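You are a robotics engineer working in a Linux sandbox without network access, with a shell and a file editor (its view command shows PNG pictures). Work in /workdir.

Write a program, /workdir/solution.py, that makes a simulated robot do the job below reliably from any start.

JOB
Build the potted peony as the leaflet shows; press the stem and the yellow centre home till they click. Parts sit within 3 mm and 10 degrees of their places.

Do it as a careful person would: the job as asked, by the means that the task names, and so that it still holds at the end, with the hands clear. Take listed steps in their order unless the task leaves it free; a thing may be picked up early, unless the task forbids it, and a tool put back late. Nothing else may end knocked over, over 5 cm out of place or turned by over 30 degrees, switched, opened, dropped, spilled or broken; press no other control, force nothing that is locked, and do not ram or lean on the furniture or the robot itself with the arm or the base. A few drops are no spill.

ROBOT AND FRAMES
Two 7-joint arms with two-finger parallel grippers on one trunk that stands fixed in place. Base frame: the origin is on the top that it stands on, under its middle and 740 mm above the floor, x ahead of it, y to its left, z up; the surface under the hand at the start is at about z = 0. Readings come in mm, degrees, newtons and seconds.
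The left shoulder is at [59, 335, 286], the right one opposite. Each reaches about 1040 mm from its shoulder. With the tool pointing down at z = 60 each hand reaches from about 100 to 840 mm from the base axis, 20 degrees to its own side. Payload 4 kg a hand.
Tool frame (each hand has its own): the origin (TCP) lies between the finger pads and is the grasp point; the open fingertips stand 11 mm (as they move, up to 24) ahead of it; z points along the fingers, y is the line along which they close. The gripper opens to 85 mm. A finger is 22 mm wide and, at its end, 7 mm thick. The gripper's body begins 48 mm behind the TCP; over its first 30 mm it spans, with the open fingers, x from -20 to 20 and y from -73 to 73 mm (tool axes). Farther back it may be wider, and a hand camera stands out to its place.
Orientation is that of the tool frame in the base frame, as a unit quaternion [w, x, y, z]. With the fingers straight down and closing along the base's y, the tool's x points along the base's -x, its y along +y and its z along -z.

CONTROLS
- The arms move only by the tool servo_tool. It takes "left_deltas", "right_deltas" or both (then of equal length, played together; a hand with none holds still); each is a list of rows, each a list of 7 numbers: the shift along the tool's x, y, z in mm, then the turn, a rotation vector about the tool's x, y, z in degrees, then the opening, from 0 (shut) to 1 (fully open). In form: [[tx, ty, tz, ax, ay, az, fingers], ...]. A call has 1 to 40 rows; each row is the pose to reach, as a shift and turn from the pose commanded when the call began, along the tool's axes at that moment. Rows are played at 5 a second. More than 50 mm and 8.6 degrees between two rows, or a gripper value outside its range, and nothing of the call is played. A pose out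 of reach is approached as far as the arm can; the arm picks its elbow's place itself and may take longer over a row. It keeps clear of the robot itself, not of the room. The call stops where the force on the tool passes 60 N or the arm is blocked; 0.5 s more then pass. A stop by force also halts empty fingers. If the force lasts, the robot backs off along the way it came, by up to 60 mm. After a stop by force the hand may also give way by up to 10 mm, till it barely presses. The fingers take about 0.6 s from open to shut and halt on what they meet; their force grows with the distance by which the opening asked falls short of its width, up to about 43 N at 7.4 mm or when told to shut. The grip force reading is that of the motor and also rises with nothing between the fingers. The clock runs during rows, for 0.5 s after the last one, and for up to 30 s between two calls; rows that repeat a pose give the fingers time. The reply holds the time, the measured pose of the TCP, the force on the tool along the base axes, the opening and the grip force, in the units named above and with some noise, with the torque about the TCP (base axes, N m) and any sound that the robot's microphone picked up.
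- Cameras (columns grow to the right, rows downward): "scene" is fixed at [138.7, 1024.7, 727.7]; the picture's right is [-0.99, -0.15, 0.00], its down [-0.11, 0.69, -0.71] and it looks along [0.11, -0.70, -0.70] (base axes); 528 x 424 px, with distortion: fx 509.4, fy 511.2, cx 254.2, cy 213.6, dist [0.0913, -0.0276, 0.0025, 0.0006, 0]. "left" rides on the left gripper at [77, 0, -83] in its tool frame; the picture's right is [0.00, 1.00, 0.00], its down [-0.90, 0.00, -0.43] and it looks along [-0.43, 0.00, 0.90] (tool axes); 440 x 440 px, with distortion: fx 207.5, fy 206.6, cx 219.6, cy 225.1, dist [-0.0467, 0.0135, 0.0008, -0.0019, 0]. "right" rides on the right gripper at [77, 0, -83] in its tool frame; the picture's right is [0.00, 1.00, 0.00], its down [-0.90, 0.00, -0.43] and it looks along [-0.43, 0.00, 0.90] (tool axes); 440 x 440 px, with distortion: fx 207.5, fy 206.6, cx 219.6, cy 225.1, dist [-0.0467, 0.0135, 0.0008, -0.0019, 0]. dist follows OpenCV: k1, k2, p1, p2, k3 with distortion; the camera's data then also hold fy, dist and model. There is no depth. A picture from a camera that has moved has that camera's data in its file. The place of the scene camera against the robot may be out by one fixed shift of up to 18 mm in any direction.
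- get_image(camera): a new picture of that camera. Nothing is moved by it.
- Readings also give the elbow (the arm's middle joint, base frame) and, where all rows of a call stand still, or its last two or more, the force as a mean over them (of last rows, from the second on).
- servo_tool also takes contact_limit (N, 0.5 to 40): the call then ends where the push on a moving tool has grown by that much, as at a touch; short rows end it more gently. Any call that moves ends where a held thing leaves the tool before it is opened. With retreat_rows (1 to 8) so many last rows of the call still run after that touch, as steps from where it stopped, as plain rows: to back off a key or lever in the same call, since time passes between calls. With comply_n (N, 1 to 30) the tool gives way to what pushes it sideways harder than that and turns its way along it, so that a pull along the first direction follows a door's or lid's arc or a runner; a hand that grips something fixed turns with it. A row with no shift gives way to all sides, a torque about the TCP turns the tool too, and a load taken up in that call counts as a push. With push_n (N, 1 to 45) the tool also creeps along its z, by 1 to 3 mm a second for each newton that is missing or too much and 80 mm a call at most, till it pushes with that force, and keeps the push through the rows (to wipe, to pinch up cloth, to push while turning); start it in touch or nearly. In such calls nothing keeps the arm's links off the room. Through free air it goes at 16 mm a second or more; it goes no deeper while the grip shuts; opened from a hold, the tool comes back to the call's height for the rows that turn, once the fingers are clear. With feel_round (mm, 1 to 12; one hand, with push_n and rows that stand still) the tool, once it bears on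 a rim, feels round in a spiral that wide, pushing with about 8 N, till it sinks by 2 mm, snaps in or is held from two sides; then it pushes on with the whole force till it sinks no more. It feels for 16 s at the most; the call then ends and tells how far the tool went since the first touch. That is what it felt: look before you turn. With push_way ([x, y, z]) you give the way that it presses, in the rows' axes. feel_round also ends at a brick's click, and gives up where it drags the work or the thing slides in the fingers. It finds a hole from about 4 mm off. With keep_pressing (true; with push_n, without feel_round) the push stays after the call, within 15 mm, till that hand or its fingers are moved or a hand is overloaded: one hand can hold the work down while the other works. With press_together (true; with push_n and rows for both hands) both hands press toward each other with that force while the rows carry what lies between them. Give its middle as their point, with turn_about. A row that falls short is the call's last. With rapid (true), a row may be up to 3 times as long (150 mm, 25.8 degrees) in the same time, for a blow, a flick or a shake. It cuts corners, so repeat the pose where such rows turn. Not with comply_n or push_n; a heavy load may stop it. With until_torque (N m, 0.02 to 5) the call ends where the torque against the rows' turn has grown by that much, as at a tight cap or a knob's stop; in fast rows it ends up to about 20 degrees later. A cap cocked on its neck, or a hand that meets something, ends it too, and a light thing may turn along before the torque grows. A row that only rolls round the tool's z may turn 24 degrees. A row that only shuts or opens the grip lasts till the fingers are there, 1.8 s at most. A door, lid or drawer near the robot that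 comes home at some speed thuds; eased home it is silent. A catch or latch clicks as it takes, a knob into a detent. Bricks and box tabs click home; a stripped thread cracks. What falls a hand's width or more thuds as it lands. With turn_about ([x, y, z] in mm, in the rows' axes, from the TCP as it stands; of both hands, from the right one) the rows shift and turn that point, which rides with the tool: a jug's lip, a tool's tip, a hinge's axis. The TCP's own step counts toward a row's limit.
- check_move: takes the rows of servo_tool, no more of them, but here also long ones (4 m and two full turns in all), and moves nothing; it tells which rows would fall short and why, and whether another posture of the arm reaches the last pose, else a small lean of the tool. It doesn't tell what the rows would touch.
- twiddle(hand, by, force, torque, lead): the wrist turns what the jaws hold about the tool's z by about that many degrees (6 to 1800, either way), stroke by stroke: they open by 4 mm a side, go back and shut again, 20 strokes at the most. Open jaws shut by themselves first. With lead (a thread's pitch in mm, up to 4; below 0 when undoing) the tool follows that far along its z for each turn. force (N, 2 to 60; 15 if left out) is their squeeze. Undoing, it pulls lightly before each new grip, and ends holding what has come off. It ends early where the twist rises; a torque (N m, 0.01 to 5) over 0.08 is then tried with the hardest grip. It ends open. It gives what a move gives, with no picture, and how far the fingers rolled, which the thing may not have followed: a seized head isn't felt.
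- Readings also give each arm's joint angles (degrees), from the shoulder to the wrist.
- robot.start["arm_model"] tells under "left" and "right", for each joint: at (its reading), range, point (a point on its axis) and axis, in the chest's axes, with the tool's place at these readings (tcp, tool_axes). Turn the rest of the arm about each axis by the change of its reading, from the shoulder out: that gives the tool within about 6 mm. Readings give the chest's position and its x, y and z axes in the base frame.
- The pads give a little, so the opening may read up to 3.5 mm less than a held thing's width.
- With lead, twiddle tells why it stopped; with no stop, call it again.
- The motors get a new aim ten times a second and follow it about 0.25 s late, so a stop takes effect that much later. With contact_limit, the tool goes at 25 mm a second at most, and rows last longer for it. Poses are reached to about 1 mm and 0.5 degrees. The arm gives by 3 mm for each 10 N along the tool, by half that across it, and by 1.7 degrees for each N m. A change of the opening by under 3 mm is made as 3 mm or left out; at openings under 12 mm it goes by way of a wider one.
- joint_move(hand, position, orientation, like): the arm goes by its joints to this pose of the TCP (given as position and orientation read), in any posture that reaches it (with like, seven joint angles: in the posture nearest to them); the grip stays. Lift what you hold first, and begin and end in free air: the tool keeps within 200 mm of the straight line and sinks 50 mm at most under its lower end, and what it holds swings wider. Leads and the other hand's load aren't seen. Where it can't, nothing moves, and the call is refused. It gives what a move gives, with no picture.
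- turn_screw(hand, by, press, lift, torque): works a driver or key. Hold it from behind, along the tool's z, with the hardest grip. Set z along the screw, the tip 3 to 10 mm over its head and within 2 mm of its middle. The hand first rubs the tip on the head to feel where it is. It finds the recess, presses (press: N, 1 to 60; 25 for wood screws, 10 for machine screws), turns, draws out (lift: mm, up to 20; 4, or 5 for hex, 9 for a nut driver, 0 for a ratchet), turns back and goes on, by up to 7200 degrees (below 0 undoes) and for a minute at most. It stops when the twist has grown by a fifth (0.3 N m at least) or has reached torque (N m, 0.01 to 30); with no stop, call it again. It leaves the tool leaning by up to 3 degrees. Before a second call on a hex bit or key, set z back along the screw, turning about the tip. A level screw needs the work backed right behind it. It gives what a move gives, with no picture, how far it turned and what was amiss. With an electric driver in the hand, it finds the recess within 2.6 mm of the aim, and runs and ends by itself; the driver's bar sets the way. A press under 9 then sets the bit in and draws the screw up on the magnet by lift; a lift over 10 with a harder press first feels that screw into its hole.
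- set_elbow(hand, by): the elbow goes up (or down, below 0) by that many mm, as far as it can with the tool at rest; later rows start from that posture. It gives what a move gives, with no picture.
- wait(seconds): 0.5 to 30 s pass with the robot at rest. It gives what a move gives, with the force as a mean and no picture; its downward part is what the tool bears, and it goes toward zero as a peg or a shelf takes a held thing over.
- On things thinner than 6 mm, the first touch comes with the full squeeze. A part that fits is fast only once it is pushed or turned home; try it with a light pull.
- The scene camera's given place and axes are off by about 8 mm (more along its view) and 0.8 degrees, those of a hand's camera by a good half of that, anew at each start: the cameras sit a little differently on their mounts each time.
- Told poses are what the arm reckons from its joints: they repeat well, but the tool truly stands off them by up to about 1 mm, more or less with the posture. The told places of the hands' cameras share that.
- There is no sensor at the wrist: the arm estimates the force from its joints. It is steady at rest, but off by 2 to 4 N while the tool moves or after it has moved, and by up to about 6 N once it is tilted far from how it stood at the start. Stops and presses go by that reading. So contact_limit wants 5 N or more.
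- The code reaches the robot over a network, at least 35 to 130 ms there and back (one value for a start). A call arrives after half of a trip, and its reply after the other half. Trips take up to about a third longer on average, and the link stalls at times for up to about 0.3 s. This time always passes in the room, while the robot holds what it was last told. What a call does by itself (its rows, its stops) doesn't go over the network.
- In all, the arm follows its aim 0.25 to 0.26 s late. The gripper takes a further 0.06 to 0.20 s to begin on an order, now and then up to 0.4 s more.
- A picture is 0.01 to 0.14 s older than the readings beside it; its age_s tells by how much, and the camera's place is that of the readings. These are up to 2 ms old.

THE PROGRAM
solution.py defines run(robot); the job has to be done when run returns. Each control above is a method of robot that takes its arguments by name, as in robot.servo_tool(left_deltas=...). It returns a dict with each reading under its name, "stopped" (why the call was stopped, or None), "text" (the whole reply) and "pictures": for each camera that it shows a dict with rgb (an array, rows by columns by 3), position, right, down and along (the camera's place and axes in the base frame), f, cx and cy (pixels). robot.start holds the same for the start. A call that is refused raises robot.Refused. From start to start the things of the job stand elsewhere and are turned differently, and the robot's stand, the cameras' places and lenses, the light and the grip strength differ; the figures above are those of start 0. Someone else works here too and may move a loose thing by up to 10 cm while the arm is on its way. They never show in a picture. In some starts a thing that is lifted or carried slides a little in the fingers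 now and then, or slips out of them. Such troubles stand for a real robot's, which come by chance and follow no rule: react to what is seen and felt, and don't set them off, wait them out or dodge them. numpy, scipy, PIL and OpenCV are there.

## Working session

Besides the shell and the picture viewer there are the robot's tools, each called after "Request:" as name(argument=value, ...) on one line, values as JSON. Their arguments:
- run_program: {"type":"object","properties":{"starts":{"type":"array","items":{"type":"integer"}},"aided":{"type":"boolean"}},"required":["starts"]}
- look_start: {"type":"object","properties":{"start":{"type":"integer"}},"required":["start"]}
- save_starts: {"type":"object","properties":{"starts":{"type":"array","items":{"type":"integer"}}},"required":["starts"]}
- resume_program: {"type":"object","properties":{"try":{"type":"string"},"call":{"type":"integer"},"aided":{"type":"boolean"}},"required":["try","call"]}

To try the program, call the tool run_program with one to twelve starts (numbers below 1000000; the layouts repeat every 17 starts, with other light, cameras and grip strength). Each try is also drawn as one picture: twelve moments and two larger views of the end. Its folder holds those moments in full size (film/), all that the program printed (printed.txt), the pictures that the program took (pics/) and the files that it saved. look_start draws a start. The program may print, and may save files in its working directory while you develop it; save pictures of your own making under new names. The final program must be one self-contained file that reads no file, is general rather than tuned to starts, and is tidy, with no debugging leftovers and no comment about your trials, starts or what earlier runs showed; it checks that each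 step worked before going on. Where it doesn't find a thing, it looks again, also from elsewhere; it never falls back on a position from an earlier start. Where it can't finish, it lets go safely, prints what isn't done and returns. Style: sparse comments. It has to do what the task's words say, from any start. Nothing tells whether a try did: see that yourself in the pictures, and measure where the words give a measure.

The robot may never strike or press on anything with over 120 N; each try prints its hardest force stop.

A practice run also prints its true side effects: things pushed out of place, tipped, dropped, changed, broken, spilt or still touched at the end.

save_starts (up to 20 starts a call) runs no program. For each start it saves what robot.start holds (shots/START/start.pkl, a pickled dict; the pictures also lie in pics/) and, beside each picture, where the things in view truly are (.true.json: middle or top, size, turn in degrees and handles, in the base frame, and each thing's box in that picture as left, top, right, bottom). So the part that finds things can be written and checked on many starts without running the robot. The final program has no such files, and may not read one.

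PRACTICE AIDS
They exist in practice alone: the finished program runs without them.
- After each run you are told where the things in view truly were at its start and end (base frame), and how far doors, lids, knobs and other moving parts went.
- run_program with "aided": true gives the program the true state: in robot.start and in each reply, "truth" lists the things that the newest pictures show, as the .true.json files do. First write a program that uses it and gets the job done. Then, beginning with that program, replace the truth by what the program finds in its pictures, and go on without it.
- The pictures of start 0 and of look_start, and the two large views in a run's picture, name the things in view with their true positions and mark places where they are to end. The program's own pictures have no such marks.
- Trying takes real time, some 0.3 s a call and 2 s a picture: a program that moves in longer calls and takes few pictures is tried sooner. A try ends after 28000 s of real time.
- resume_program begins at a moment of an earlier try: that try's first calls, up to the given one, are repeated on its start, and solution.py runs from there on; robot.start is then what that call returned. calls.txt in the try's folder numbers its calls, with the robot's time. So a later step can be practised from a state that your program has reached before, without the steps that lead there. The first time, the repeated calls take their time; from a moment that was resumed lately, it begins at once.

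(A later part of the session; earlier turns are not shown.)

```bash
cd /workdir; sed -n 420,900p solution.py
```

```text
    labels, count = ndimage.label(ndimage.binary_closing(mask) | mask)
    borders = (ndimage.grey_dilation(labels, 5) * (labels == 0)).ravel()
    shares = np.bincount(borders, colour.ravel(), count + 1) / np.bincount(borders, minlength=count + 1).clip(1)
    return (mask * ramp(shares, .24, .34)[labels]).astype(np.float32)


class View:
    """One picture of the hand camera."""

    def __init__(self, camera, picture, p, R, opening):
        self.camera, self.p, self.R, self.opening = camera, p, R, opening
        self.told = np.array(picture['position'], float)
        self.told_axes = np.array([picture[k] for k in ('right', 'down', 'along')], float)
        self.focal = np.array([picture['f'], picture['fy']])
        self.middle = np.array([picture['cx'], picture['cy']])
        self.dist = np.array(picture['dist'], float)
        rgb = picture['rgb'].astype(np.float32)
        self.grey = cv2.GaussianBlur(rgb.mean(axis=2), (0, 0), .6)
        logs = np.log(cv2.GaussianBlur(rgb, (0, 0), .8) + 4)
        self.chroma = logs[..., ::2] - logs[..., 1:2]
        self.rgb, self.colours = rgb, {}

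    @property
    def origin(self):
        return self.told + self.camera.error[:3] @ self.told_axes

    @property
    def axes(self):
        return Rotation.from_rotvec(self.camera.error[3:], degrees=True).as_matrix() @ self.told_axes

    def distort(self, flat):
        k1, k2, p1, p2, k3 = self.dist
        x, y = flat[..., 0], flat[..., 1]
        r = np.minimum(x * x + y * y, 3)
        gain = 1 + r * (k1 + r * (k2 + r * k3))
        return np.stack([x * gain + 2 * p1 * x * y + p2 * (r + 2 * x * x),
                         y * gain + 2 * p2 * x * y + p1 * (r + 2 * y * y)], -1)

    def project(self, points):
        local = (points - self.origin) @ self.axes.T
        return self.distort(local[..., :2] / np.maximum(local[..., 2:], 1)) * self.focal + self.middle

    def ray(self, pixels):
        flat = seen = (pixels - self.middle) / self.focal
        for _ in range(5):
            flat = flat + seen - self.distort(flat)
        return np.concatenate([flat, np.ones_like(flat[..., :1])], -1) @ self.axes

    def hit(self, pixels, z):
        ray = self.ray(pixels)
        return self.origin + ray * (z - self.origin[2]) / ray[..., 2:]

    def sees(self, points):
        """Whether the points lie in the picture and above the fingertips' row."""
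        local = (points - self.origin) @ self.axes.T
        pixels = self.project(points)
        return ((local[..., 1] < .13 * local[..., 2]) & (local[..., 2] > 20) & (pixels[..., 1] > 1)
                & (pixels[..., 0] > 1) & (pixels[..., 0] < self.grey.shape[1] - 2))

    def sample(self, image, points):
        pixels = self.project(points).astype(np.float32)
        rows = pixels.reshape(-1, pixels.shape[-2], 2)
        values = cv2.remap(image, rows, None, cv2.INTER_LINEAR, borderMode=cv2.BORDER_REPLICATE)
        return values.reshape(pixels.shape[:-1] + image.shape[2:])

    def colour(self, name):
        """How surely each pixel has that colour, from 0 to 1; or its redness or its strength of colour."""
        if not self.colours:
            red, blue = (self.chroma - self.camera.tint.astype(np.float32)).transpose(2, 0, 1)
            hue, strength = np.degrees(np.arctan2(blue, red)), np.hypot(red, blue)

            def within(low, high):
                return ramp(hue, low - 4, low + 4) * ramp(hue, high + 4, high - 4)

            pink = within(4, 75) * ramp(red + blue, .06, .16)
            glare = enclosed((self.rgb[..., 0] > 244) & (blue > -.08) & (pink < .7), pink)
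            self.colours = {'pink': np.maximum(pink, .7 * glare * ramp(self.rgb[..., 0], 244, 252)),
                            'green': within(-160, -100) * ramp(-red - blue, .15, .45),
                            'yellow': within(-95, -70) * ramp(strength, .4, .8),
                            'moss': within(-155, -88) * ramp(strength, .15, .3),
                            'clay': ramp(red, .03, .2) * (1 - pink),
                            'wood': within(-90, -48) * ramp(strength, .1, .22) * ramp(strength, .9, .7),
                            'redness': red, 'strength': strength}
        return self.colours[name]


def mosaic(views, colour, grid):
    """The colour on a grid as the views agree on it, and where any of them sees the grid."""
    total, weight = 0., 0.
    for view in views:
        steep = (view.origin[2] - grid[..., 2]) / np.linalg.norm(grid - view.origin, axis=-1)
        share = view.sees(grid) * steep ** 8
        total, weight = total + share * view.sample(view.colour(colour), grid), weight + share
    return (total / (weight + 1e-9)).astype(np.float32), weight > 1e-4


def find_hole(view, guess, reach):
    """The middle of a hub's or the socket's top near a guess, and its contrast; None if there is none."""
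    step = .5
    grid = plane(guess, guess[2], reach + 10, step)
    shade = np.log(view.sample(view.grey, grid) + 8)
    disc = plane((0, 0), 0, 8, step)
    r, angle = radii(8, step), np.arctan2(disc[..., 1], disc[..., 0])

    def mean(region):
        return cv2.filter2D(shade, -1, (region / region.sum()).astype(np.float32))

    sectors = np.sort([mean((r > 5.5) & (r < 7.6) & (np.cos(angle - a) > .9)) for a in np.arange(8) * np.pi / 4], axis=0)
    contrast = (sectors[:2].mean(axis=0) - mean(r < 3.2)) * (radii(reach + 10, step) < reach) * view.sees(grid)
    best = np.unravel_index(contrast.argmax(), contrast.shape)
    if contrast[best] < .12:
        return None, 0.
    spot, ways, steps = grid[best], circle(32), np.arange(2, 11.5, .25)
    for _ in range(3):
        slope = np.gradient(view.sample(view.grey, spot + ways[:, None] * steps[:, None]), axis=1)
        rows, lengths = [], []
        for k, (radius, edge) in enumerate(((4.7, slope), (8.5, np.abs(slope)))):
            weight = np.maximum(edge, 0) ** 2 * np.exp(-((steps - radius) / 1.6) ** 4) + 1e-9
            trust = np.minimum(np.sqrt(weight.sum(axis=1) / np.median(weight.sum(axis=1))), 1)
            rows.append(np.c_[ways[:, :2], np.tile([k == 0, k == 1], (32, 1))] * trust[:, None])
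            lengths.append(weight @ steps / weight.sum(axis=1) * trust)
        A, b = np.vstack(rows), np.concatenate(lengths)
        spot = spot + at(least_squares(lambda x: A @ x - b, [0, 0, 4.7, 8.5], loss='soft_l1', f_scale=.3).x, 0)
    return spot, float(contrast[best])


def stem_likeness(view, grid, heights):
    """How much a green bar as wide as the stem shows above each point of a grid, and how much of it is in view."""
    out = (grid - view.origin) * [1, 1, 0]
    across = np.cross(UP, out) / np.linalg.norm(out, axis=-1, keepdims=True)
    points = grid * [1, 1, 0] + heights[:, None, None, None] * UP
    middle, *sides = (view.sample(view.colour('green'), points + d * across) for d in (0, -7.5, 7.5))
    seen = view.sees(points)
    return (seen * (middle - .4 * sum(sides))).mean(axis=0), seen.mean(axis=0)


def likeness(views, thing, middle, half, step=2.5):
    """A grid, and at each of its points how much the views look like the thing standing there."""
    radius, z = thing.rim
    outer = radius * (1.3 if thing in PARTS[:3:2] else 1.1) + 4
    grid = plane(middle, z, np.add(half, outer + 12), step)
    r = radii(outer + 12, step)
    colour, seen = mosaic(views, thing.colour, grid)

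    def mean(image, low, high):
        kernel = ((r >= low) & (r <= high)).astype(np.float32)
        share = cv2.filter2D(seen.astype(np.float32), -1, kernel / kernel.sum())
        return cv2.filter2D(image * seen, -1, kernel / kernel.sum()) / np.maximum(share, .4)

    inner = .85 * radius
    score = mean(colour, min(14, inner - 12), inner) - mean(colour, outer, outer + 12)
    score = score - .8 * np.abs(mean(colour, inner, 2 * radius - inner) - .5)
    if thing is POT:
        score = (score + mean(mosaic(views, 'clay', grid)[0], 50, 54) - .4) / 1.3
    if thing is BLOCK:
        bars, shown = zip(*(stem_likeness(view, grid, np.arange(60, 191, 16.)) for view in views))
        stem = sum(ndimage.maximum_filter(bar, 3) for bar in bars) / np.maximum(sum(shown), 2)
        score = np.maximum(.8 * score + .3 * mean(mosaic(views, 'green', grid)[0], 0, 8), stem - .2)
    if thing.redness:
        redness = np.clip(mean(mosaic(views, 'redness', grid)[0], 14, 21), .22, .75)
        score = score - 2.5 * np.maximum(np.abs(redness - thing.redness) - .04, 0)
    near = (np.abs(grid[..., :2] - middle[:2]) <= half).all(axis=-1)
    return grid, np.where(seen & near, score, -1)


def steepest(views, point):
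    seeing = [v for v in views if v.sees(point[None])[0]]
    return sorted(seeing, key=lambda v: apart(v.origin, point) / (v.origin[2] - point[2]))


def candidates(views, thing, middle, half, taken=()):
    """Places where the thing may stand, the likeliest first, each with its score."""
    grid, score = likeness(views, thing, middle, half)
    for x, y, radius in taken:
        score[np.hypot(grid[..., 0] - x, grid[..., 1] - y) < radius] = -1
    peaks = np.argwhere((score == ndimage.maximum_filter(score, 9)) & (score > .3))
    found = []
    for peak in sorted(map(tuple, peaks), key=lambda k: -score[k])[:5]:
        place, value = grid[peak], float(score[peak])
        if thing.hub:
            hole, contrast = find_hole(steepest(views, place)[0], at(place, thing.hub), 12)
            value += min(contrast, .5) - .5
            place = place if hole is None else hole
        found.append((value, place[:2]))
    return sorted(found, key=lambda c: -c[0])


def find_things(views, things, middle, half, taken=()):
    """The places of those things that show in the views."""
    places, taken = {}, list(taken)
    for group in ([t for t in things if t not in PARTS], [t for t in things if t in PARTS]):
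        offers = [(value, place, t) for t in group for value, place in candidates(views, t, middle, half, taken)]
        for value, place, thing in sorted(offers, key=lambda offer: -offer[0]):
            if value > .4 and thing not in places and all(apart(place, t) > t[2] for t in taken):
                places[thing] = place
                taken.append([*place, .8 * thing.size[0]])
    return places


def find_leaflets(views):
    """Obstacles for the leaflets: sheets that face the robot and lean back, found where the views agree on them."""
    ys, zs, feet = np.arange(-700, 900, 4.), np.arange(20, 200, 4.), np.arange(400, 660, 4.)
    shades = [np.log(v.grey + 8) for v in views]
    details = [cv2.GaussianBlur(s, (0, 0), 1) - cv2.GaussianBlur(s, (0, 0), 4) for s in shades]
    fits = []
    for foot in feet:
        sheet = np.stack(np.broadcast_arrays(foot + zs[:, None] / 2, ys[None], zs[:, None]), -1)
        seen = [(v.sample(d, sheet), v.sees(sheet)) for v, d in zip(views, details)]
        sums = sum((first & second) * np.array([a * b, (a * a + b * b) / 2, np.ones_like(a)])
                   for (a, first), (b, second) in zip(seen, seen[1:]))
        alike, total, shown = ndimage.uniform_filter1d(sums.mean(axis=1), 10)
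        fits.append(alike / (total + 3e-4) - .3 * np.minimum(shown, 1))
    fits = ndimage.uniform_filter1d(ndimage.maximum_filter1d(fits, 3, axis=0), 106, mode='constant')
    obstacles = []
    for _ in range(2):
        i, j = np.unravel_index(fits.argmax(), fits.shape)
        if fits[i, j] > .06:
            obstacles += [[feet[i] + 18 + back, ys[j] + side, 26, min(275, 2 * back + 30)]
                          for back in range(0, 170, 20) for side in np.linspace(-235, 195, 15)]
        fits[:, np.abs(ys - ys[j]) < 400] = -1
        fits[np.abs(feet - feet[i]) > 40] = -1
    return obstacles


def find_stem(views, guess, heights, reach):
    """Where the upright stem stands at these heights, from views to both sides of it; None if it isn't seen."""
    grid = plane(guess, 0, reach, 1.5)
    scores = np.array([stem_likeness(view, grid, heights)[0].ravel() for view in views])
    best = (scores.min(axis=0) + scores.mean(axis=0)).argmax()
    if scores[:, best].min() < .15 or scores[:, best].mean() < .35:
        return None
    spot, steps = grid.reshape(-1, 3)[best], np.arange(-8, 8.1, .25)
    for _ in range(2):
        normals, offsets = [], []
        for view in views:
            across = np.cross(UP, spot - view.origin) / apart(spot, view.origin)
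            strip = view.sample(view.rgb, spot + heights[:, None, None] * UP + steps[:, None] * across)
            edges = np.linalg.norm(ndimage.gaussian_filter1d(strip, 2, axis=1, order=1), axis=2)
            edges = (edges / (edges.max(axis=1, keepdims=True) + 1)).mean(axis=0)
            pairs = (edges[:-32] * edges[32:]) ** 3
            normals.append(across[:2])
            offsets.append(pairs @ steps[16:-16] / (pairs.sum() + 1e-12))
        spot = spot + at(np.linalg.lstsq(np.array(normals), np.array(offsets), rcond=.05)[0], 0)
    return spot[:2]


def bore_up(view, place):
    """Whether the yellow centre near a place shows its bore, as it does upside down."""
    return find_hole(view, at(place, 25), 14)[1] > .55


def find_centre(view, guess):
    """The foot of the upright yellow centre, by matching its outline to the yellow blob near a guess."""
    foot = guess
    labels = ndimage.label(ndimage.binary_closing(view.colour('yellow') > .5, iterations=2))[0]
    column, row = view.project(foot + 13 * UP).round().astype(int).clip(0, len(labels) - 1)
    if not labels[row, column] or bore_up(view, guess):
        return None
    pixels = np.argwhere(labels == labels[row, column])[:, None, ::-1] + .5 * circle(4)[:, :2]
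    blob = cv2.moments(cv2.convexHull(pixels.reshape(-1, 2).astype(np.float32)))
    for _ in range(3):
        model = cv2.moments(cv2.convexHull(view.project(foot + solids(CENTRE)[0][1]).astype(np.float32)))
        if not .78 < (np.sqrt(blob['m00']) + 2) / np.sqrt(model['m00']) < 1.22:
            return None
        seen, expected = (view.hit(np.array([m['m10'], m['m01']]) / m['m00'], foot[2] + 13) for m in (blob, model))
        foot = foot + seen - expected
    return foot


def find_axis(view, thing, guess, reach):
    """Where exactly an upright thing stands, or None."""
    if thing is CENTRE:
        return find_centre(view, at(guess, 0))
    hole, contrast = find_hole(view, at(guess, thing.hub), reach)
    return hole if contrast > .17 else None


def find_clutter(views, known):
    """Low obstacles for whatever else has a colour."""
    grid = plane(TABLE_MIDDLE, 25, np.add(TABLE_HALF, 100), 5)
    coloured = ndimage.binary_opening(mosaic(views, 'strength', grid)[0] > .2, iterations=2)
    coloured = ndimage.binary_closing(coloured, iterations=3)[::5, ::5]
    return [[x, y, 22, 60] for x, y, _ in grid[::5, ::5][coloured] if all(apart((x, y), k) > k[2] + 40 for k in known)]


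def fill(image, pixels, value):
    hull = cv2.convexHull((np.clip(pixels, -3000, 3000) * 16).astype(np.int32))
    cv2.fillConvexPoly(image, hull, value, cv2.LINE_AA, 4)


def unexplained(view, colour, known):
    """The pixels that no known thing covers, and how surely each of them has the colour."""
    free = np.full(view.grey.shape, 255, np.uint8)
    for x, y, radius, top in known:
        rings = np.vstack([at((x, y), z) + (radius + 3) * circle(10) for z in (0, top)])
        if ((rings - view.origin) @ view.axes[2]).min() > 40:
            fill(free, view.project(rings), 0)
    free = (free > 128).astype(np.float32)
    return free, (free * view.colour(colour)).astype(np.float32)


def colour_map(views, colour, known):
    """Where on TABLE_GRID the colour shows apart from the known things."""
    total, weight = 0., 1e-3
    for view in views:
        share = view.sees(TABLE_GRID) * (view.origin[2] / np.linalg.norm(TABLE_GRID - view.origin, axis=-1)) ** 6
        free, shown = (view.sample(image, TABLE_GRID) for image in unexplained(view, colour, known))
        total, weight = total + share * shown, weight + share * free
    return ndimage.binary_dilation(total / weight > .4)


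def find_strays(views, thing, known, background):
    """Places of new patches of the thing's colour and about its size."""
    labels, count = ndimage.label(colour_map(views, thing.colour, known) & ~ndimage.binary_dilation(background, iterations=2))
    patches = [TABLE_GRID[labels == k + 1] for k in range(count)]
    usual = 2500 if thing is STEM else 2.5 * (thing.size[0] + 7) ** 2
    return [patch.mean(axis=0)[:2] for patch in patches if .25 < 9 * len(patch) / usual < 3]


class Rest(NamedTuple):
    """How a thing lies: the table point under its middle, and the bearing and slant of its axis."""
    thing: Thing
    place: np.ndarray
    toward: float
    slant: float

    @property
    def way(self):
        return min(self.thing.rests, key=lambda way: abs(way[0] - self.slant))

    def located(self, points):
        axes = turn('z', self.toward) @ turn('y', self.slant)
        lowest = min((body @ axes[2]).min() for _, body in solids(self.thing))
        return points @ axes.T + at(self.place - axes[:2, 2] * self.thing.size[1] / 2, -lowest)


def find_rest(views, thing, place, known):
    """How the thing lies near a place, by matching its shape to the views; None if it isn't there."""
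    bodies, windows = solids(thing), []
    for view in views:
        free, colour = unexplained(view, thing.colour, known)
        if thing.colour != 'green':
            colour = np.maximum(colour, ndimage.binary_fill_holes(colour > .5))
        near = np.zeros(free.shape, np.uint8)
        fill(near, view.project(np.vstack([at(place, z) + (thing.size[0] + 30) * circle(16) for z in (0, 30)])), 1)
        x, y, w, h = cv2.boundingRect(near)
        if w * h:
            rows, columns = np.mgrid[y:y + h, x:x + w]
            weight = (free * near)[y:y + h, x:x + w] * view.sees(view.hit(np.stack([columns, rows], -1), 0))
            windows.append((view, np.array([x, y]), colour[y:y + h, x:x + w], weight))
    whole = sum((weight * colour ** 2).sum() for _, _, colour, weight in windows)
    if whole < 100:
        return None

    def misfit(x, slant):
        rest, total = Rest(thing, x[:2], x[2], slant + x[3]), 0.
        placed = [(share, rest.located(points)) for share, points in bodies]
        for view, corner, colour, weight in windows:
            shape = np.zeros(colour.shape, np.uint8)
            for share, points in placed:
                fill(shape, view.project(points) - corner, 255 * share)
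            total += (weight * (shape / 255 - colour) ** 2).sum()
        return total / whole + (x[3] * thing.size[1] / 2500) ** 2

    def fitted(x, slant, steps):
        result = minimize(misfit, x, (slant,), method='Nelder-Mead',
                          options={'initial_simplex': x + np.eye(5, 4) * steps, 'xatol': .2, 'fatol': .001})
        return result.fun, slant, list(result.x)

    middle = np.mean([view.hit(corner + ndimage.center_of_mass(weight * colour)[::-1], 12)[:2]
                      for view, corner, colour, weight in windows if (weight * colour).sum() > 20], axis=0)
    fits, slants = [], [way[0] for way in thing.rests] + ([] if thing is STEM else [0])
    if thing is CENTRE:
        inverted = sum(bore_up(view, middle) for view in views) > 1
        slants = [slant for slant in slants if (slant > 120) == inverted]
    for slant in slants:
        starts = [np.r_[middle, toward, 0] for toward in range(0, 360, 10 if slant % 180 else 360)]
        fits += [fitted(x, slant, [6, 6, 10, 0]) for x in sorted(starts, key=lambda x: misfit(x, slant))[:6]]
    value, slant, x = min(fitted(np.array(x), slant, [3, 3, 4, 4]) for _, slant, x in sorted(fits)[:3])
    if value > .5:
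        return None
    rest = Rest(thing, np.array(x[:2]), x[2], slant + x[3])
    if thing.name.endswith('leaf ring'):
        discs = [plane(rest.place, z, thing.size[0], 1) for z in (thing.rim[1] + 1, thing.hub - thing.rim[1] - 1)]
        spreads = [np.std([view.sample(view.colour('green'), disc) for view in views], axis=0).mean() for disc in discs]
        rest = rest._replace(slant=180 * np.argmin(spreads))
    if rest.slant > 165:
        holes = [find_hole(view, at(rest.place, thing.size[1]), 10) for view in views]
        rest = rest._replace(slant=180, place=np.mean([h[:2] for h, contrast in holes if contrast > .2] or [rest.place], axis=0))
    return rest


def surface(view, thing, foot, pixels):
    """For each pixel, the point of its ray that comes nearest to the upright part, and how near."""
    line = np.linspace(0, 1, 30)[:, None]
    if thing.redness:
        sheet = np.c_[9 + line * (thing.size[0] - 9), 2 + line ** 2 * (thing.size[1] - 3)]
    else:
        sheet = np.c_[line * thing.size[0], np.full(30, thing.rim[1])]
    hub = np.c_[np.full(30, 0 if thing.hub else 2), line * (thing.hub or thing.size[1])]
    depths = np.linalg.norm(foot - view.origin) + np.arange(-90, 80, 1.5)
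    rays = view.ray(pixels)
    points = view.origin + depths[:, None] * (rays / np.linalg.norm(rays, axis=1, keepdims=True))[:, None]
    flat = np.stack([np.hypot(*(points - foot)[..., :2].T).T, (points - foot)[..., 2]], -1)
    gaps = np.minimum(cKDTree(sheet).query(flat)[0] + .5, np.maximum(cKDTree(hub).query(flat)[0] - 9.5, 0) + 1
                      + cKDTree(hub).query(flat)[0] / 100)
    return points[np.arange(len(points)), gaps.argmin(axis=1)], gaps.min(axis=1)


def lookup(image, pixels):
    return cv2.remap(image, pixels.astype(np.float32), None, cv2.INTER_CUBIC, borderMode=cv2.BORDER_REPLICATE)


def nearest_edges(view, pixels, inward):
    """The pixels, shifted across the outline onto the sharpest change of colour."""
    steps = np.arange(-3, 3.1, .25)
    strips = lookup(cv2.GaussianBlur(view.rgb, (0, 0), .7), pixels[:, None] + steps[:, None] * inward[:, None])
    change = np.linalg.norm(ndimage.gaussian_filter1d(strips, 1.5, axis=1, order=1), axis=2) * np.exp(-(steps / 3) ** 4)
    weight = (change / (change.max(axis=1, keepdims=True) + 1e-6)) ** 4 + 1e-9
    return pixels + inward * (weight @ steps / weight.sum(axis=1))[:, None]


class Hold:
    """How a part sits in the fingers, followed by its outline from the picture taken at the grip."""

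    def __init__(self, view, thing, foot):
        self.thing, self.slide, self.width = thing, np.zeros(5), view.opening
        self.tilt = tilt_of(view.R)
        p, R, half = view.p, view.R, view.opening / 2
        self.start, self.upright = R.T @ (foot - p) * [1, 0, 1], R.T @ UP
        foot = p + R @ self.start
        self.middle = self.start + self.upright * thing.grasp[1]
        self.load = [[*self.start + R.T @ (14 * UP + max(thing.size[0] - 16, 0) * way), 16] for way in circle(12)]
        self.clear = np.ones_like(view.grey)
        for side in (-1, 1):
            for wide, tip in ((9, finger_tip(2 * half) + 1), (24, 3)):
                box = np.array([[x, side * (half + y), z] for x in (-12, 12) for y in (-1, wide) for z in (-30, tip)])
                cv2.fillConvexPoly(self.clear, cv2.convexHull(view.project(box @ R.T + p).round().astype(np.int32)), 0)
        self.clear = ndimage.minimum_filter(self.clear, 3)
        colour = cv2.GaussianBlur(view.colour(thing.colour), (0, 0), .8)
        slope = np.stack(np.gradient(colour)[::-1], -1)
        steep = np.linalg.norm(slope, axis=-1)
        rows, columns = np.nonzero((np.abs(colour - .5) < .7 * steep) & (steep > .09) & (self.clear > 0))
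        inward = slope[rows, columns] / steep[rows, columns, None]
        pixels = nearest_edges(view, nearest_edges(view, np.c_[columns, rows], inward), inward)
        points, gaps = surface(view, thing, foot, pixels)
        self.points, self.inward = (points[gaps < 4] - p) @ R, inward[gaps < 4]

    def moved(self, points, slide):
        """Slide: shift in the tool's axes, swing between the pads and spin round the hub."""
        swing = turn('y', slide[3]) @ Rotation.from_rotvec(self.upright * slide[4], degrees=True).as_matrix()
        return (points - self.middle) @ swing.T + self.middle + slide[:3]

    def pixels(self, view, slide):
        return view.project(self.moved(self.points, slide) @ view.R.T + view.p)

    def contrast(self, image, pixels, gap):
        inside, outside = lookup(image, pixels + gap * self.inward * [[[1]], [[-1]]])
        return (inside - outside) * lookup(self.clear, pixels[None])[0]

    def follow(self, views):
        """Updates the slide; returns how well the outline fits."""
        usual = np.array([2.5, 1, 2.5, 4, 7])

        def misfit(slide, blur):
            return np.sum((slide / usual) ** 2) / 250 - np.mean(
                [self.contrast(image, self.pixels(v, slide), 1.2 * blur).mean() for v, image in zip(views, images[blur])])

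        images = {b: [cv2.GaussianBlur(v.colour(self.thing.colour), (0, 0), b) for v in views] for b in (1, 3)}
        tries = []
        for first in [self.slide] + [[0, 0, 0, swing, spin] for swing in (-6, 6) for spin in (-14, 0, 14)]:
            for blur in (3, 1):
                result = minimize(misfit, first, (blur,), method='Powell',
                                  options={'xtol': .1, 'ftol': .01, 'direc': np.diag(usual) / 3})
                first = result.x
            tries.append(result)
        slide = min(tries, key=lambda result: result.fun).x
        for _ in range(3):
            pixels = [self.pixels(v, slide) for v in views]
            edges = [nearest_edges(v, px, self.inward) for v, px in zip(views, pixels)]
            trust = [ramp(self.contrast(image, px, 2.5), .2, .6) for image, px in zip(images[1], edges)]
```

```bash
cd /workdir; sed -n 900,1220p solution.py
```

```text
            trust = [ramp(self.contrast(image, px, 2.5), .2, .6) for image, px in zip(images[1], edges)]

            def misses(x):
                gaps = np.concatenate([t * (((self.pixels(v, x[:5]) - e) * self.inward).sum(axis=1) - x[5])
                                       for v, e, t in zip(views, edges, trust)])
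                return np.r_[np.tanh(gaps / 1.2) * 1.2 / .4 / np.sqrt(8 * len(views)), x[:5] / usual, x[5] / .3]

            slide = least_squares(misses, np.r_[slide, 0]).x[:5]
        if misfit(slide, 1) < misfit(self.slide, 1) - .06:
            change = np.linalg.norm(self.moved(self.start, slide) - self.foot) + abs(slide[3] - self.slide[3]) / 4
            self.slide = self.slide + ramp(change, 1, 3) * (slide - self.slide)
        return -misfit(self.slide, 1)

    @property
    def foot(self):
        return self.moved(self.start, self.slide)


def stack_top(view, axis, heights):
    """For each height, how clearly a hub's light top shows there over its darker side, round the stem."""
    toward = bearing(view.origin[:2] - axis)

    def shade(radius, rises, spread):
        ring = np.array([radius * level(toward + a) + rise * UP for a in np.linspace(-spread, spread, 7) for rise in rises])
        return np.log(view.sample(view.grey, at(axis, 0) + heights[:, None, None] * UP + ring) + 8).mean(axis=1)

    top = shade(6.4, [0], 100)
    return np.minimum(top - shade(8.5, [-3, -5], 45), 2 * (top - shade(4, [4, 7], 30)) + .1)


def stem_foot(view):
    """The foot of the held stem in the tool frame, from where its green ends."""
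    swings = np.radians(np.arange(18, -25, -.1))
    arc = STEM_HANG * np.c_[np.sin(swings), 0 * swings, np.cos(swings)]
    sides = np.arange(-9, 9.1, .5)
    green = view.sample(view.colour('green'), (arc[:, None] + sides[:, None] * [0, 1, 0]) @ view.R.T + view.p)
    bare = np.nonzero(ndimage.uniform_filter1d(green, 5, axis=1)[:, 10:-10].max(axis=1) < .45)[0]
    if not len(bare) or bare[-1] > len(swings) - 50:
        return None
    end = green[bare[-1]:bare[-1] + 40].sum(axis=0) ** 2
    return arc[bare[-1]] + [-1.2, end @ sides / end.sum(), 0]


def grasp_pose(thing, place, heading, tilt):
    _, height, behind, opening = thing.grasp
    R = tool(heading, tilt)
    return at(place, height) - behind * level(heading) - R @ [11, 0, finger_tip(opening)], R


def rescue_pose(rest, heading, tilt):
    """The grip on a fallen thing; a ring that is too wide for the jaws is taken near its rim."""
    _, along, width = rest.way
    R, spanned = tool(heading, tilt), min(width, 77)
    spot = rest.located(along * UP) - np.sqrt(width ** 2 - spanned ** 2) / 2 * level(heading)
    corner = [np.clip(tilt / 3, -11, 11), 0, finger_tip(spanned - 4)]
    return at(spot, max(spot[2] - 8, 2)) - R @ corner, R


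class Table:
    """The arm, its camera and what is known of the table."""

    def __init__(self, robot):
        self.robot, self.arm, self.camera = robot, Arm(robot, 'left'), Camera()
        self.places, self.background = {}, {}
        self.leaflets, self.clutter, self.spots, self.failed = [], [], [], []
        self.planted, self.built = False, []

    @property
    def seat(self):
        return COLLAR + sum(part.hub for part in self.built)

    @property
    def loose(self):
        return [part for part in PARTS if part not in self.built]

    def look(self):
        picture = self.robot.get_image(camera='left')['pictures']['left']
        return View(self.camera, picture, self.arm.p, self.arm.R, self.arm.opening)

    def obstacles(self, *without):
        """Everything that the hand has to keep off; things, 'plant' and 'surroundings' may be left out."""
        rows = self.leaflets + [[*place, *thing.size] for thing, place in self.places.items() if thing not in without]
        rows += [] if 'surroundings' in without else ROBOT + self.clutter
        holder = POT if self.planted else BLOCK
        if holder in self.places and STEM not in without:
            rows.append([*self.places[holder], 10, TIP if self.planted else 201])
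        foot = COLLAR
        for part in self.built if 'plant' not in without else ():
            rows.append([*self.places[POT], part.size[0], foot + part.size[1]])
            foot += part.hub
        return np.array(rows, float).reshape(-1, 4)

    def merit(self, poses, obstacles, opening):
        """How much room the poses leave, to the obstacles and in the joints; those that failed count less."""
        room = min(self.arm.posture(p, R)[1] for p, R in poses)
        clear = min(self.arm.clearance(p, R, obstacles, opening) for p, R in poses)
        p, R = poses[0]
        failures = sum(np.linalg.norm(p - q) < 25 and np.trace(R.T @ S) > 2.85 for q, S in self.failed)
        return min(room, 20) + 4 * min(room, 4) + min(clear, 30) + 3 * min(clear, 8) - 15 * failures

    def choose(self, poses, obstacles, opening, preferred):
        """The best heading for poses given as a function of it."""
        azimuth = bearing(poses(0)[0][0] - self.arm.shoulder)
        return azimuth + max(range(-320, -35, 8), key=lambda turned: self.merit(poses(azimuth + turned), obstacles, opening)
                             - abs(turned - preferred) / 30 - max(abs(turned + 180) - 105, 0) / 3)

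    def look_from(self, p, R):
        """Takes a picture from this pose, or from higher up where something is in the way."""
        obstacles = self.obstacles()
        self.arm.travel(self.arm.freed(p, R, obstacles), R, obstacles)
        return self.look()

    def look_at(self, target, heading, tilt=10., back=55., above=175.):
        R = tool(heading, tilt)
        return self.look_from(target - back * level(heading) + above * UP - R @ CAMERA_AT, R)

    def azimuth(self, place):
        return bearing(at(place, 0) - self.arm.shoulder)

    def rise(self, z=350.):
        """Takes the hand straight up; returns whether it got there."""
        arm = self.arm
        R = arm.R @ turn('y', min(tilt_of(arm.R), 0))
        return arm.p[2] > z - 1 or not arm.play(arm.line(at(arm.p, z), R, 35))

    def survey(self, stations):
        self.rise()
        views = []
        for x, y, z, heading in stations:
            self.arm.travel(np.array([x, y, z]) - tool(heading) @ CAMERA_AT, tool(heading), self.obstacles())
            views.append(self.look())
        return views

    def update(self, views, middle=TABLE_MIDDLE, half=TABLE_HALF):
        """Notes where the things that are still to be used show in the views; returns those."""
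        things = self.loose + ([] if self.planted else [POT, BLOCK])
        taken = [[*self.places[t], t.size[0] + 8] for t in (POT, BLOCK) if t not in things and t in self.places]
        found = find_things(views, things, middle, half, taken)
        self.places.update(found)
        return found

    def search(self, thing):
        """Looks all over the table for an upright thing whose place isn't known."""
        for stations in SURVEYS:
            if thing not in self.places:
                self.update(self.survey(stations))
        if thing not in self.places:
            raise Trouble(f'the {thing.name} is not to be seen')
        return self.places[thing]

    def examine(self, thing, place):
        """Looks at a place from three sides; returns how the thing lies there, or None."""
        self.places.pop(thing, None)
        views = [self.look_at(at(place, 10), self.azimuth(place) + turned, 10, 95, 120 + thing.size[0])
                 for turned in (-280, -180, -80)]
        rest = find_rest(views, thing, place, self.obstacles('surroundings', thing))
        return rest and find_rest(views, thing, rest.place, self.obstacles('surroundings', thing))

    def trace(self, thing):
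        """Looks all over the table for a thing that may have fallen; returns how it lies, or None."""
        lost = self.places.pop(thing, self.arm.p)
        for stations in SURVEYS:
            views = self.survey(stations)
            self.update(views)
            places = [self.places.pop(thing)] if thing in self.places else []
            known = self.obstacles('surroundings', thing)
            strays = find_strays(views, thing, known, self.background[thing.colour])
            places += sorted(strays, key=lambda place: apart(place, lost))[:3]
            places += [place for _, place in candidates(views, thing, TABLE_MIDDLE, TABLE_HALF, known[:, :3])[:2]]
            for place in places:
                rest = self.examine(thing, place)
                if rest:
                    return rest
        return None

    def prepare(self):
        """Parks the other arm, maps the table and calibrates the camera."""
        right = Arm(self.robot, 'right')
        right.move(at(right.p, max(right.p[2], 380)))
        right.travel(*right.pose([330, -55, 380, -60, 0]), np.empty((0, 4)))
        views = self.survey(SURVEYS[0])
        self.camera.balance(views)
        self.update(views)
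        groups = []
        for thing, place in self.places.items():
            hub = at(place, thing.hub)
            holes = [(view, *find_hole(view, hub, 16)) for view in steepest(views, hub)[:3] if thing.hub]
            groups.append([(view, hole) for view, hole, contrast in holes if contrast > .3])
        self.camera.calibrate(groups)
        self.update(views)
        self.leaflets = find_leaflets(views)
        if not self.leaflets or len(self.places) < len(PARTS) + 2:
            more = self.survey(SURVEYS[1])
            views += more
            self.update(views)
            self.leaflets = self.leaflets or find_leaflets(more)
        self.search(POT)
        self.spots = list(self.places.values())
        self.arm.wall = min([row[0] + 177 for row in self.leaflets], default=max(x for x, _ in self.spots) + 130)
        self.clutter = find_clutter(views, self.obstacles('surroundings').tolist() + ROBOT)
        self.background = {part.colour: colour_map(views, part.colour, self.obstacles('surroundings')) for part in PARTS[::4]}
        self.sight_socket()

    def sight_socket(self):
        sightings = []
        for turned, tilt, back in ((-280, 0, 0), (-280, 25, 110), (-180, 0, 0), (-180, 25, 95), (-80, 25, 110), (-80, 0, 0)):
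            socket = at(self.search(POT), POT.hub)
            view = self.look_at(socket, self.azimuth(socket) + turned, tilt, back, 170 - back / 3)
            hole, contrast = find_hole(view, socket, 15)
            if contrast > .5:
                sightings.append((view, hole))
                pixel = view.project(hole)
            else:
                self.update([view], socket, 140)
                self.camera.calibrate([sightings])
                sightings = []
        self.camera.calibrate([sightings])
        if sightings:
            self.places[POT] = sightings[-1][0].hit(pixel, POT.hub)[:2]


class Builder(Table):
    """The steps of the job."""

    def __init__(self, robot):
        super().__init__(robot)
        self.carried = None     # the thing in the fingers, the pose it was taken at, and its bulk
        self.dropped = False

    def holding(self, width):
        if self.arm.opening < width - 4:
            raise Trouble('it has left the fingers')

    def unshifted(self, hold):
        self.holding(hold.width)
        if abs(self.arm.opening - hold.width) > 1.7:
            raise Trouble(f'the {hold.thing.name} has turned in the fingers')

    def let_go(self):
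        """Sets down what is held where it was taken from, and takes the hand up."""
        arm, carried, self.carried = self.arm, self.carried, None
        try:
            if carried:
                thing, p, R, load = carried
                self.dropped = self.dropped or arm.opening < 5
                if arm.opening > 5:
                    arm.travel(p + 45 * UP, R, self.obstacles(thing), load)
                    arm.feel(p - 5 * UP, R)
                    self.dropped = self.dropped or arm.opening < 5 or arm.p[2] > p[2] + 8
        except Trouble:
            self.dropped = True
        arm.grip(max(arm.asked, arm.opening + 8, 22))
        arm.play(arm.line(arm.p + 40 * UP, None, 12))
        if self.rise():
            arm.untwist(tool(self.azimuth(arm.p) - 180))

    def persist(self, step, *things):
        """Repeats a step until it works; a fit that breaks down on a poor picture counts as a failure."""
        for _ in range(10):
            try:
                return step(*things)
            except (Trouble, ValueError, cv2.error) as trouble:
                print('Again:', trouble)
                self.let_go()
        raise Unfinished('a step keeps failing')

    def grip_fallen(self, rest):
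        """Lifts a fallen thing; returns the tilt that rights it (or, if it lies awkwardly, keeps it so) and its points."""
        arm, thing = self.arm, rest.thing
        opening = min(rest.way[2] + 22, 85)
        obstacles = self.obstacles(thing)
        headings = range(0, 360, 10) if rest.slant > 165 else [rest.toward + 180]
        flattest = -72 if thing.size[0] > 27 else -60
        ways = [(heading, tilt, max(tilt - rest.slant, flattest)) for heading in headings for tilt in (47, 40, 33)]
        ways += [(rest.toward + turned, 0, 0) for turned in (0, 180)]
        heading, tilt, righted = max(ways, key=lambda way: self.merit([rescue_pose(rest, *way[:2])], obstacles, opening) + way[1])
        p, R = rescue_pose(rest, heading, tilt)
        self.failed.append((p, R))
        arm.grip(opening)
        arm.travel(p + 40 * UP, R, obstacles)
        arm.settle(p + 35 * UP, R)
        arm.feel(p, R)
        arm.grip(0)
        if arm.opening < 5:
            raise Trouble(f'the {thing.name} is not between the fingers')
        points = (rest.located(np.vstack([body for _, body in solids(thing)])) - arm.p) @ R
        self.carried = thing, arm.p, R, np.c_[points[::4], np.ones(len(points[::4]))]
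        arm.move(arm.p + 30 * UP, R, step=12)
        return righted, points

    def set_down(self, thing, tilt, points):
        """Puts the held thing on a free spot with the hand at that tilt; returns the spot."""
        arm, obstacles = self.arm, self.obstacles(thing)

        def pose(spot, turned):
            R = tool(self.azimuth(spot) + turned, tilt)
            return at(spot - (R @ points.mean(axis=0))[:2], -(points @ R[2]).min()), R

        def away(p, R):
            return p + (2 * thing.size[0] + 15) * (tilt < 0) * np.cross(R[:, 1], UP) + 20 * UP, R

        def worth(way):
            p, R = pose(*way)
            regrips = [(p, R @ turn('z', half) @ turn('y', -40)) for half in (0, 180) if tilt == 0]
            gaps = np.linalg.norm((points[::4] @ R.T + p)[:, None, :2] - obstacles[:, :2], axis=2) - obstacles[:, 2]
            return (self.merit([(p, R), away(p, R), *regrips], obstacles, 60)
                    + min(gaps.min(), 60) / 2 + 5 * min(gaps.min() - 15, 0))

        spots = np.unique([np.round((a + b) / 60) * 30 for a in self.spots for b in self.spots], axis=0)
        spot, turned = max(((spot, turned) for spot in spots for turned in (-280, -260, -100, -80)), key=worth)
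        p, R = pose(spot, turned)
        self.failed.append((p, R))
        arm.travel(p + 25 * UP, R, obstacles, self.carried[3])
        arm.settle(p + 20 * UP, R)
        self.holding(9)
        arm.feel(p - UP, R, force=5)
        self.carried = None
        arm.grip(arm.opening + 10)
        arm.move(*away(arm.p, R), step=8)
        arm.move(arm.p + 50 * UP)
        return spot
```

```bash
cd /workdir; sed -n 1220,1501p solution.py
```

```text
        return spot

    def stand_up(self, thing):
        """Finds a part that has fallen and turns it upright."""
        rest = self.trace(thing)
        for _ in range(4):
            if rest is None:
                raise Trouble(f'the {thing.name} is not to be seen')
            if abs(rest.slant) < 25:
                self.places[thing], self.dropped = rest.place, False
                return
            rest = self.examine(thing, self.set_down(thing, *self.grip_fallen(rest))) or self.trace(thing)
        raise Trouble(f'the {thing.name} does not stay upright')

    def take_stem(self):
        """Draws the stem from its holder; returns its foot in the tool frame."""
        arm = self.arm
        place = self.search(BLOCK)
        arm.grip(30)
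        heading = self.choose(lambda h: [(at(place, STEM_GRIP), tool(h))] + [
            (at(place, 255) + side * level(h + 90), tool(h)) for side in (-55, 55)], self.obstacles(STEM), 30, -100)
        R, views = tool(heading), []
        for side in (-55, 55):
            arm.travel(at(place, 255) + side * level(heading + 90), R, self.obstacles())
            arm.untwist()
            views.append(self.look())
        spot = find_stem(views, place, np.arange(120, 190, 5.), 25)
        if spot is None:
            del self.places[BLOCK]
            self.dropped = apart(self.update(views, place, 140).get(BLOCK, place + 99), place) < 10
            raise Trouble('the stem is not where it was')
        self.places[BLOCK] = spot
        arm.move(at(spot, 240), R)
        arm.settle(at(spot, 235), R)
        if arm.feel(at(spot, STEM_GRIP), R, step=5):
            raise Trouble('the fingers met the stem')
        arm.grip(0)
        if not 5 < arm.opening < 11:
            raise Trouble('the stem is not between the fingers')
        self.carried = STEM, arm.p, R, [[0, 0, z, 12] for z in (40, 80, 120, 160)]
        arm.move(arm.p + 55 * UP, R, step=12)
        return np.array([0, 0, STEM_HANG])

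    def take_fallen_stem(self):
        """Takes the stem from the table by its top; returns its foot in the tool frame."""
        rest = self.trace(STEM)
        if rest is None:
            self.dropped = False
            raise Trouble('the stem does not lie on the table')
        tilt, points = self.grip_fallen(rest)
        if tilt == 0:
            self.set_down(STEM, tilt, points)
            raise Trouble('the stem lay awkwardly')
        return points[:24].mean(axis=0) * [1, 0, 1], tilt

    def aim_stem(self, socket, heading):
        """Looks at the socket from both sides; returns it, and where the stem's foot shows in the tool frame."""
        arm, R, load = self.arm, tool(heading), self.carried[3]
        holes = []
        for side in (-85, 85):
            p = at(socket, 290) + side * level(heading + 90)
            obstacles = self.obstacles(STEM)
            arm.travel(arm.freed(p, R, obstacles, load), R, obstacles, load)
            self.holding(STEM.width)
            view = self.look()
            holes.append(find_axis(view, POT, socket, 12))
        if any(hole is None for hole in holes) or apart(*holes) > 2.5:
            self.update([view], socket, 150)
            return None, None
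        return np.mean(holes, axis=0), stem_foot(view)

    def plant(self):
        """Puts the stem into the socket and presses it home."""
        arm = self.arm
        foot, tilt = self.take_fallen_stem() if self.dropped else (self.take_stem(), 0)
        for shift in (0, 0, 3, -3, 6, -6):
            place = self.places[POT]
            heading = self.choose(lambda h: [(at(place, 222), tool(h, tilt))] + [
                (at(place, 290) + side * level(h + 90), tool(h)) for side in (-85, 85)], self.obstacles(STEM), 10, -100)
            socket, seen = self.aim_stem(at(place, POT.hub), heading)
            if socket is None:
                continue
            if not self.dropped and seen is not None and abs(seen[0] - foot[0]) > 3:
                foot, tilt = seen * [1, 0, 1], np.degrees(np.arctan2(seen[0], seen[2]))
            self.places[POT] = socket[:2]
            R = tool(heading, tilt)
            over = socket + shift * level(heading) - R @ foot
            arm.move(at(arm.p, max(arm.p[2], over[2] + 30)), R)
            arm.move(over + 18 * UP, R)
            arm.settle(over + 12 * UP, R)
            arm.heard = ''
            arm.feel(over - 40 * UP, R, force=7)
            if arm.p[2] < over[2] - 16 and arm.press(44):
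                self.planted, self.carried, self.dropped = True, None, False
                arm.grip(30)
                arm.play(arm.line(arm.p - 70 * R[:, 2], R, 30))
                return
            arm.move(at(arm.p, over[2] + 25), R, step=10)
        raise Trouble('the stem does not go home')

    def pick(self, thing):
        """Takes an upright part from the table; returns its hold."""
        arm, usual, opening = self.arm, thing.grasp[0], thing.grasp[3]
        place, obstacles = self.places[thing], self.obstacles(thing)
        ways = [(self.choose(lambda h: [grasp_pose(thing, place, h, tilt)], obstacles, opening, -120), tilt)
                for tilt in ([usual, 45] if thing.size[0] < 30 else [usual])]
        heading, tilt = max(ways, key=lambda way: self.merit([grasp_pose(thing, place, *way)], obstacles, opening)
                            + 25 * (way[1] == usual))
        arm.grip(opening)
        above = self.look_at(at(place, thing.hub), heading)
        arm.untwist()
        del self.places[thing]
        if apart(self.update([above], place, 130).get(thing, place + 99), place) > 12:
            raise Trouble(f'the {thing.name} is not where it was')
        first = find_axis(above, thing, self.places[thing], 10)
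        if first is None:
            self.dropped = True
            raise Trouble(f'the {thing.name} does not stand upright')
        lift = (thing.size[1] - thing.grasp[1] + 12) * UP
        self.failed.append(grasp_pose(thing, first, heading, tilt))
        p, R = grasp_pose(thing, first, heading, usual)
        arm.travel(p + lift if tilt == usual else arm.freed(p + lift, R, self.obstacles(thing)), R, self.obstacles(thing))
        near = self.look()
        second = find_axis(near, thing, first, 5)
        if second is None or apart(first, second) > 3:
            raise Trouble(f'the {thing.name} has moved or does not stand upright')
        if thing.hub:
            self.camera.calibrate([[(above, first), (near, second)]])
        spots = [find_axis(above, thing, first, 3), find_axis(near, thing, second, 3)]
        place = self.places[thing] = np.mean([spot for spot in spots if spot is not None] or [second], axis=0)[:2]
        p, R = grasp_pose(thing, place, heading, tilt)
        if tilt != usual:
            arm.travel(p + lift, R, self.obstacles(thing))
        arm.settle(p + lift, R)
        arm.feel(p, R)
        if arm.p[2] > p[2] + 4:
            self.dropped = True
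            raise Trouble(f'the fingers met the {thing.name}')
        arm.grip(0)
        if abs(arm.opening - thing.width) > (3 if thing.width < 30 else 7):
            raise Trouble(f'the {thing.name} is not between the fingers')
        self.failed.pop()
        hold = Hold(self.look(), thing, at(place, 0))
        self.carried = thing, arm.p, R, hold.load
        arm.move(arm.p + 35 * UP, R, step=12)
        self.holding(hold.width)
        return hold

    def thread_pose(self, hold, heading, z, ahead=0., side=0.):
        """The pose that holds the part upright with its foot on the stem's axis at height z."""
        R = tool(heading, hold.tilt + np.clip(hold.slide[3], -3, 9))
        return at(self.places[POT], z) + ahead * level(heading) + side * level(heading + 90) - R @ hold.foot, R

    def aim(self, hold):
        """Carries the part to the plant and measures the stem and the part's seat in the fingers."""
        arm = self.arm
        for attempt in range(4):
            heading = self.choose(lambda h: [self.thread_pose(hold, h, z, 0, side) for z, side in
                                             ((self.seat, 0), (275, -70), (275, 70))],
                                  self.obstacles(hold.thing, POT, STEM, 'plant'), hold.width, -110 - 25 * attempt)
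            views = []
            for side in sorted((-70, 70), key=lambda side: apart(self.thread_pose(hold, heading, 0, 0, side)[0], arm.p)):
                arm.travel(*self.thread_pose(hold, heading, 282, 0, side), self.obstacles(hold.thing), hold.load)
                self.unshifted(hold)
                views.append(self.look())
            heights = np.linspace(max(self.seat + 4, 210), 245, 8)
            for reach in (12, 115):
                axis = find_stem(views, self.places[POT], heights, reach)
                if axis is not None:
                    moved, self.places[POT] = apart(axis, self.places[POT]), axis
                    if moved < 12:
                        hold.follow(views)
                        return heading
                    break
        raise Trouble('the stem is not to be seen')

    def thread(self, hold):
        """Guides the part over the tip and down to its seat, and lets go; returns whether the seat was felt."""
        arm, thing = self.arm, hold.thing
        heading = self.aim(hold)
        by_rim = thing.width > 30
        lowest = self.seat + (8 if by_rim else -3)
        arm.move(*self.thread_pose(hold, heading, TIP + 20))
        for ahead in [0] if by_rim else [0, 2.5, -2.5]:
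            arm.move(*self.thread_pose(hold, heading, TIP + 12, ahead), step=8)
            self.unshifted(hold)
            hold.follow([self.look()])
            arm.settle(*self.thread_pose(hold, heading, TIP + 8, ahead))
            arm.heard = ''
            touched = arm.feel(*self.thread_pose(hold, heading, lowest, ahead), step=5)
            foot = (arm.p + arm.R @ hold.foot)[2]
            if foot < TIP - (5 if thing is CENTRE else 7):
                break
        else:
            arm.move(*self.thread_pose(hold, heading, TIP + 25), step=8)
            raise Trouble(f'the {thing.name} does not go over the tip')
        if touched and foot > self.seat + 12:
            touched = arm.feel(*self.thread_pose(hold, heading, lowest, ahead), step=5)
            foot = (arm.p + arm.R @ hold.foot)[2]
        self.carried, self.dropped = None, True
        arm.grip(arm.opening + 6)
        arm.move(arm.p + 18 * UP - 5 * level(heading), step=10)
        arm.move(arm.p - 60 * arm.R[:, 2])
        self.rise(310)
        return touched and abs(foot - self.seat) < 3 and 'thud' not in arm.heard

    def stack_height(self):
        """Feels down along the stem for the top of what is on it."""
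        arm = self.arm

        def pose(heading, z):
            R = tool(heading, 35)
            return at(self.places[POT], z) - R @ [11, 0, finger_tip(13)], R

        heading = self.choose(lambda h: [pose(h, self.seat), pose(h, TIP + 20)], self.obstacles(POT, STEM, 'plant'), 13, -110)
        arm.grip(13)
        arm.travel(*pose(heading, TIP + 25), self.obstacles())
        arm.settle(*pose(heading, TIP + 10))
        arm.feel(*pose(heading, self.seat - 3), step=5)
        height = arm.p[2] - pose(heading, 0)[0][2]
        arm.move(*pose(heading, TIP + 25))
        return height

    def is_mounted(self, thing):
        """Checks by eye or by touch whether the part is on the stem at its place."""
        axis, top = self.places[POT], self.seat + thing.hub
        if thing.colour == 'green':
            return abs(self.stack_height() - top) < 3
        for turned in (-110, -230):
            view = self.look_at(at(axis, top), self.azimuth(axis) + turned, 25, 105, 125)
            if thing is CENTRE:
                if view.sample(view.colour('yellow'), at(axis, top + 26) + 6 * circle(12)).mean() > .6:
                    return True
            elif stack_top(view, axis, top + np.arange(-3, 3.1, .5)).max() > .4:
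                return True
        return False

    def mount(self, thing):
        """Puts a part on the stem, wherever it is now."""
        near_stem = apart(self.arm.p, self.places[POT]) < 110
        if not (self.dropped and near_stem and self.is_mounted(thing)):
            if self.dropped or thing not in self.places:
                self.stand_up(thing)
            felt = self.thread(self.pick(thing))
            if not (felt and thing is not CENTRE or self.is_mounted(thing)):
                raise Trouble(f'the {thing.name} is not on its seat')
        self.places.pop(thing, None)
        self.built.append(thing)
        self.dropped = False

    def press_centre(self):
        """Presses the yellow centre home with the shut fingertips."""
        arm, axis = self.arm, self.places[POT]
        top = self.seat + CENTRE.size[1] + finger_tip(0)
        R = tool(self.choose(lambda h: [(at(axis, top), tool(h))], self.obstacles(POT, STEM, 'plant'), 0, -110))
        arm.grip(0)
        arm.travel(at(axis, top + 30), R, self.obstacles())
        arm.settle(at(axis, top + 15), R)
        arm.feel(at(axis, top - 3), R, step=3)
        home = arm.press(46)
        arm.move(at(axis, top + 50), R)
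        if not home:
            raise Trouble('the yellow centre has not clicked')

    def build(self):
        self.persist(self.prepare)
        self.persist(self.plant)
        for thing in PARTS:
            self.persist(self.mount, thing)
        if 'snap' not in self.arm.heard:
            self.persist(self.press_centre)


def run(robot):
    builder = Builder(robot)
    try:
        builder.build()
        builder.rise(380)
        print('The peony is built.')
    except (Trouble, Unfinished) as trouble:
        left = ([] if builder.planted else [STEM]) + builder.loose
        print(f'Not finished, as {trouble}. Not in place:', ', '.join(t.name for t in left) or 'the centre has not clicked')
```

```bash
cd /workdir; cat ed.py mk.sh; awk 'length>120{print FILENAME": "FNR": "$0}' src/[a-e]_*.py
```

```text
def sub(f,a,b):
    f='/workdir/src/'+{'A':'a_base','P':'a_parts','B':'b_arm','C':'c_eye','D':'d_find','J':'e_job','X':'x_dev'}.get(f,f)+'.py'
    s=open(f).read(); assert s.count(a)==1,(f,a,s.count(a)); open(f,'w').write(s.replace(a,b))
def between(f,a,b,new):
    f='/workdir/src/'+{'A':'a_base','P':'a_parts','B':'b_arm','C':'c_eye','D':'d_find','J':'e_job','X':'x_dev'}.get(f,f)+'.py'
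    s=open(f).read(); assert s.count(a)==1,(f,a,s.count(a)); i=s.index(a); j=s.index(b,i+1) if b else len(s); open(f,'w').write(s[:i]+new+s[j:])
#!/bin/sh
cd /workdir/src; cat a_base.py a_parts.py b_arm.py c_eye.py d_find.py e_job.py | python3 -c "import re,sys;sys.stdout.write(re.sub(r'\n{4,}','\n\n\n',sys.stdin.read()))" > ../final.py
if [ "$1" = final ]; then cp ../final.py ../solution.py; else cat ../final.py x_dev.py > ../solution.py; fi
python3 -c "import ast;ast.parse(open('/workdir/solution.py').read())"; wc -l ../final.py
src/d_find.py: 14:     sectors = np.sort([mean((r > 5.5) & (r < 7.6) & (np.cos(angle - a) > .9)) for a in np.arange(8) * np.pi / 4], axis=0)
src/d_find.py: 220:     labels, count = ndimage.label(colour_map(views, thing.colour, known) & ~ndimage.binary_dilation(background, iterations=2))
src/d_find.py: 295:         rest = rest._replace(slant=180, place=np.mean([h[:2] for h, contrast in holes if contrast > .2] or [rest.place], axis=0))
src/d_find.py: 373:                 [self.contrast(image, self.pixels(v, slide), 1.2 * blur).mean() for v, image in zip(views, images[blur])])
src/d_find.py: 410:         ring = np.array([radius * level(toward + a) + rise * UP for a in np.linspace(-spread, spread, 7) for rise in rises])
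src/e_job.py: 63:         return azimuth + max(range(-320, -35, 8), key=lambda turned: self.merit(poses(azimuth + turned), obstacles, opening)
src/e_job.py: 160:         self.background = {part.colour: colour_map(views, part.colour, self.obstacles('surroundings')) for part in PARTS[::4]}
src/e_job.py: 165:         for turned, tilt, back in ((-280, 0, 0), (-280, 25, 110), (-180, 0, 0), (-180, 25, 95), (-80, 25, 110), (-80, 0, 0)):
src/e_job.py: 227:         """Lifts a fallen thing; returns the tilt that rights it (or, if it lies awkwardly, keeps it so) and its points."""
src/e_job.py: 235:         heading, tilt, righted = max(ways, key=lambda way: self.merit([rescue_pose(rest, *way[:2])], obstacles, opening) + way[1])
src/e_job.py: 401:         arm.travel(p + lift if tilt == usual else arm.freed(p + lift, R, self.obstacles(thing)), R, self.obstacles(thing))
src/e_job.py: 441:             for side in sorted((-70, 70), key=lambda side: apart(self.thread_pose(hold, heading, 0, 0, side)[0], arm.p)):
src/e_job.py: 494:         heading = self.choose(lambda h: [pose(h, self.seat), pose(h, TIP + 20)], self.obstacles(POT, STEM, 'plant'), 13, -110)
src/e_job.py: 561:         print(f'Not finished, as {trouble}. Not in place:', ', '.join(t.name for t in left) or 'the centre has not clicked')
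```

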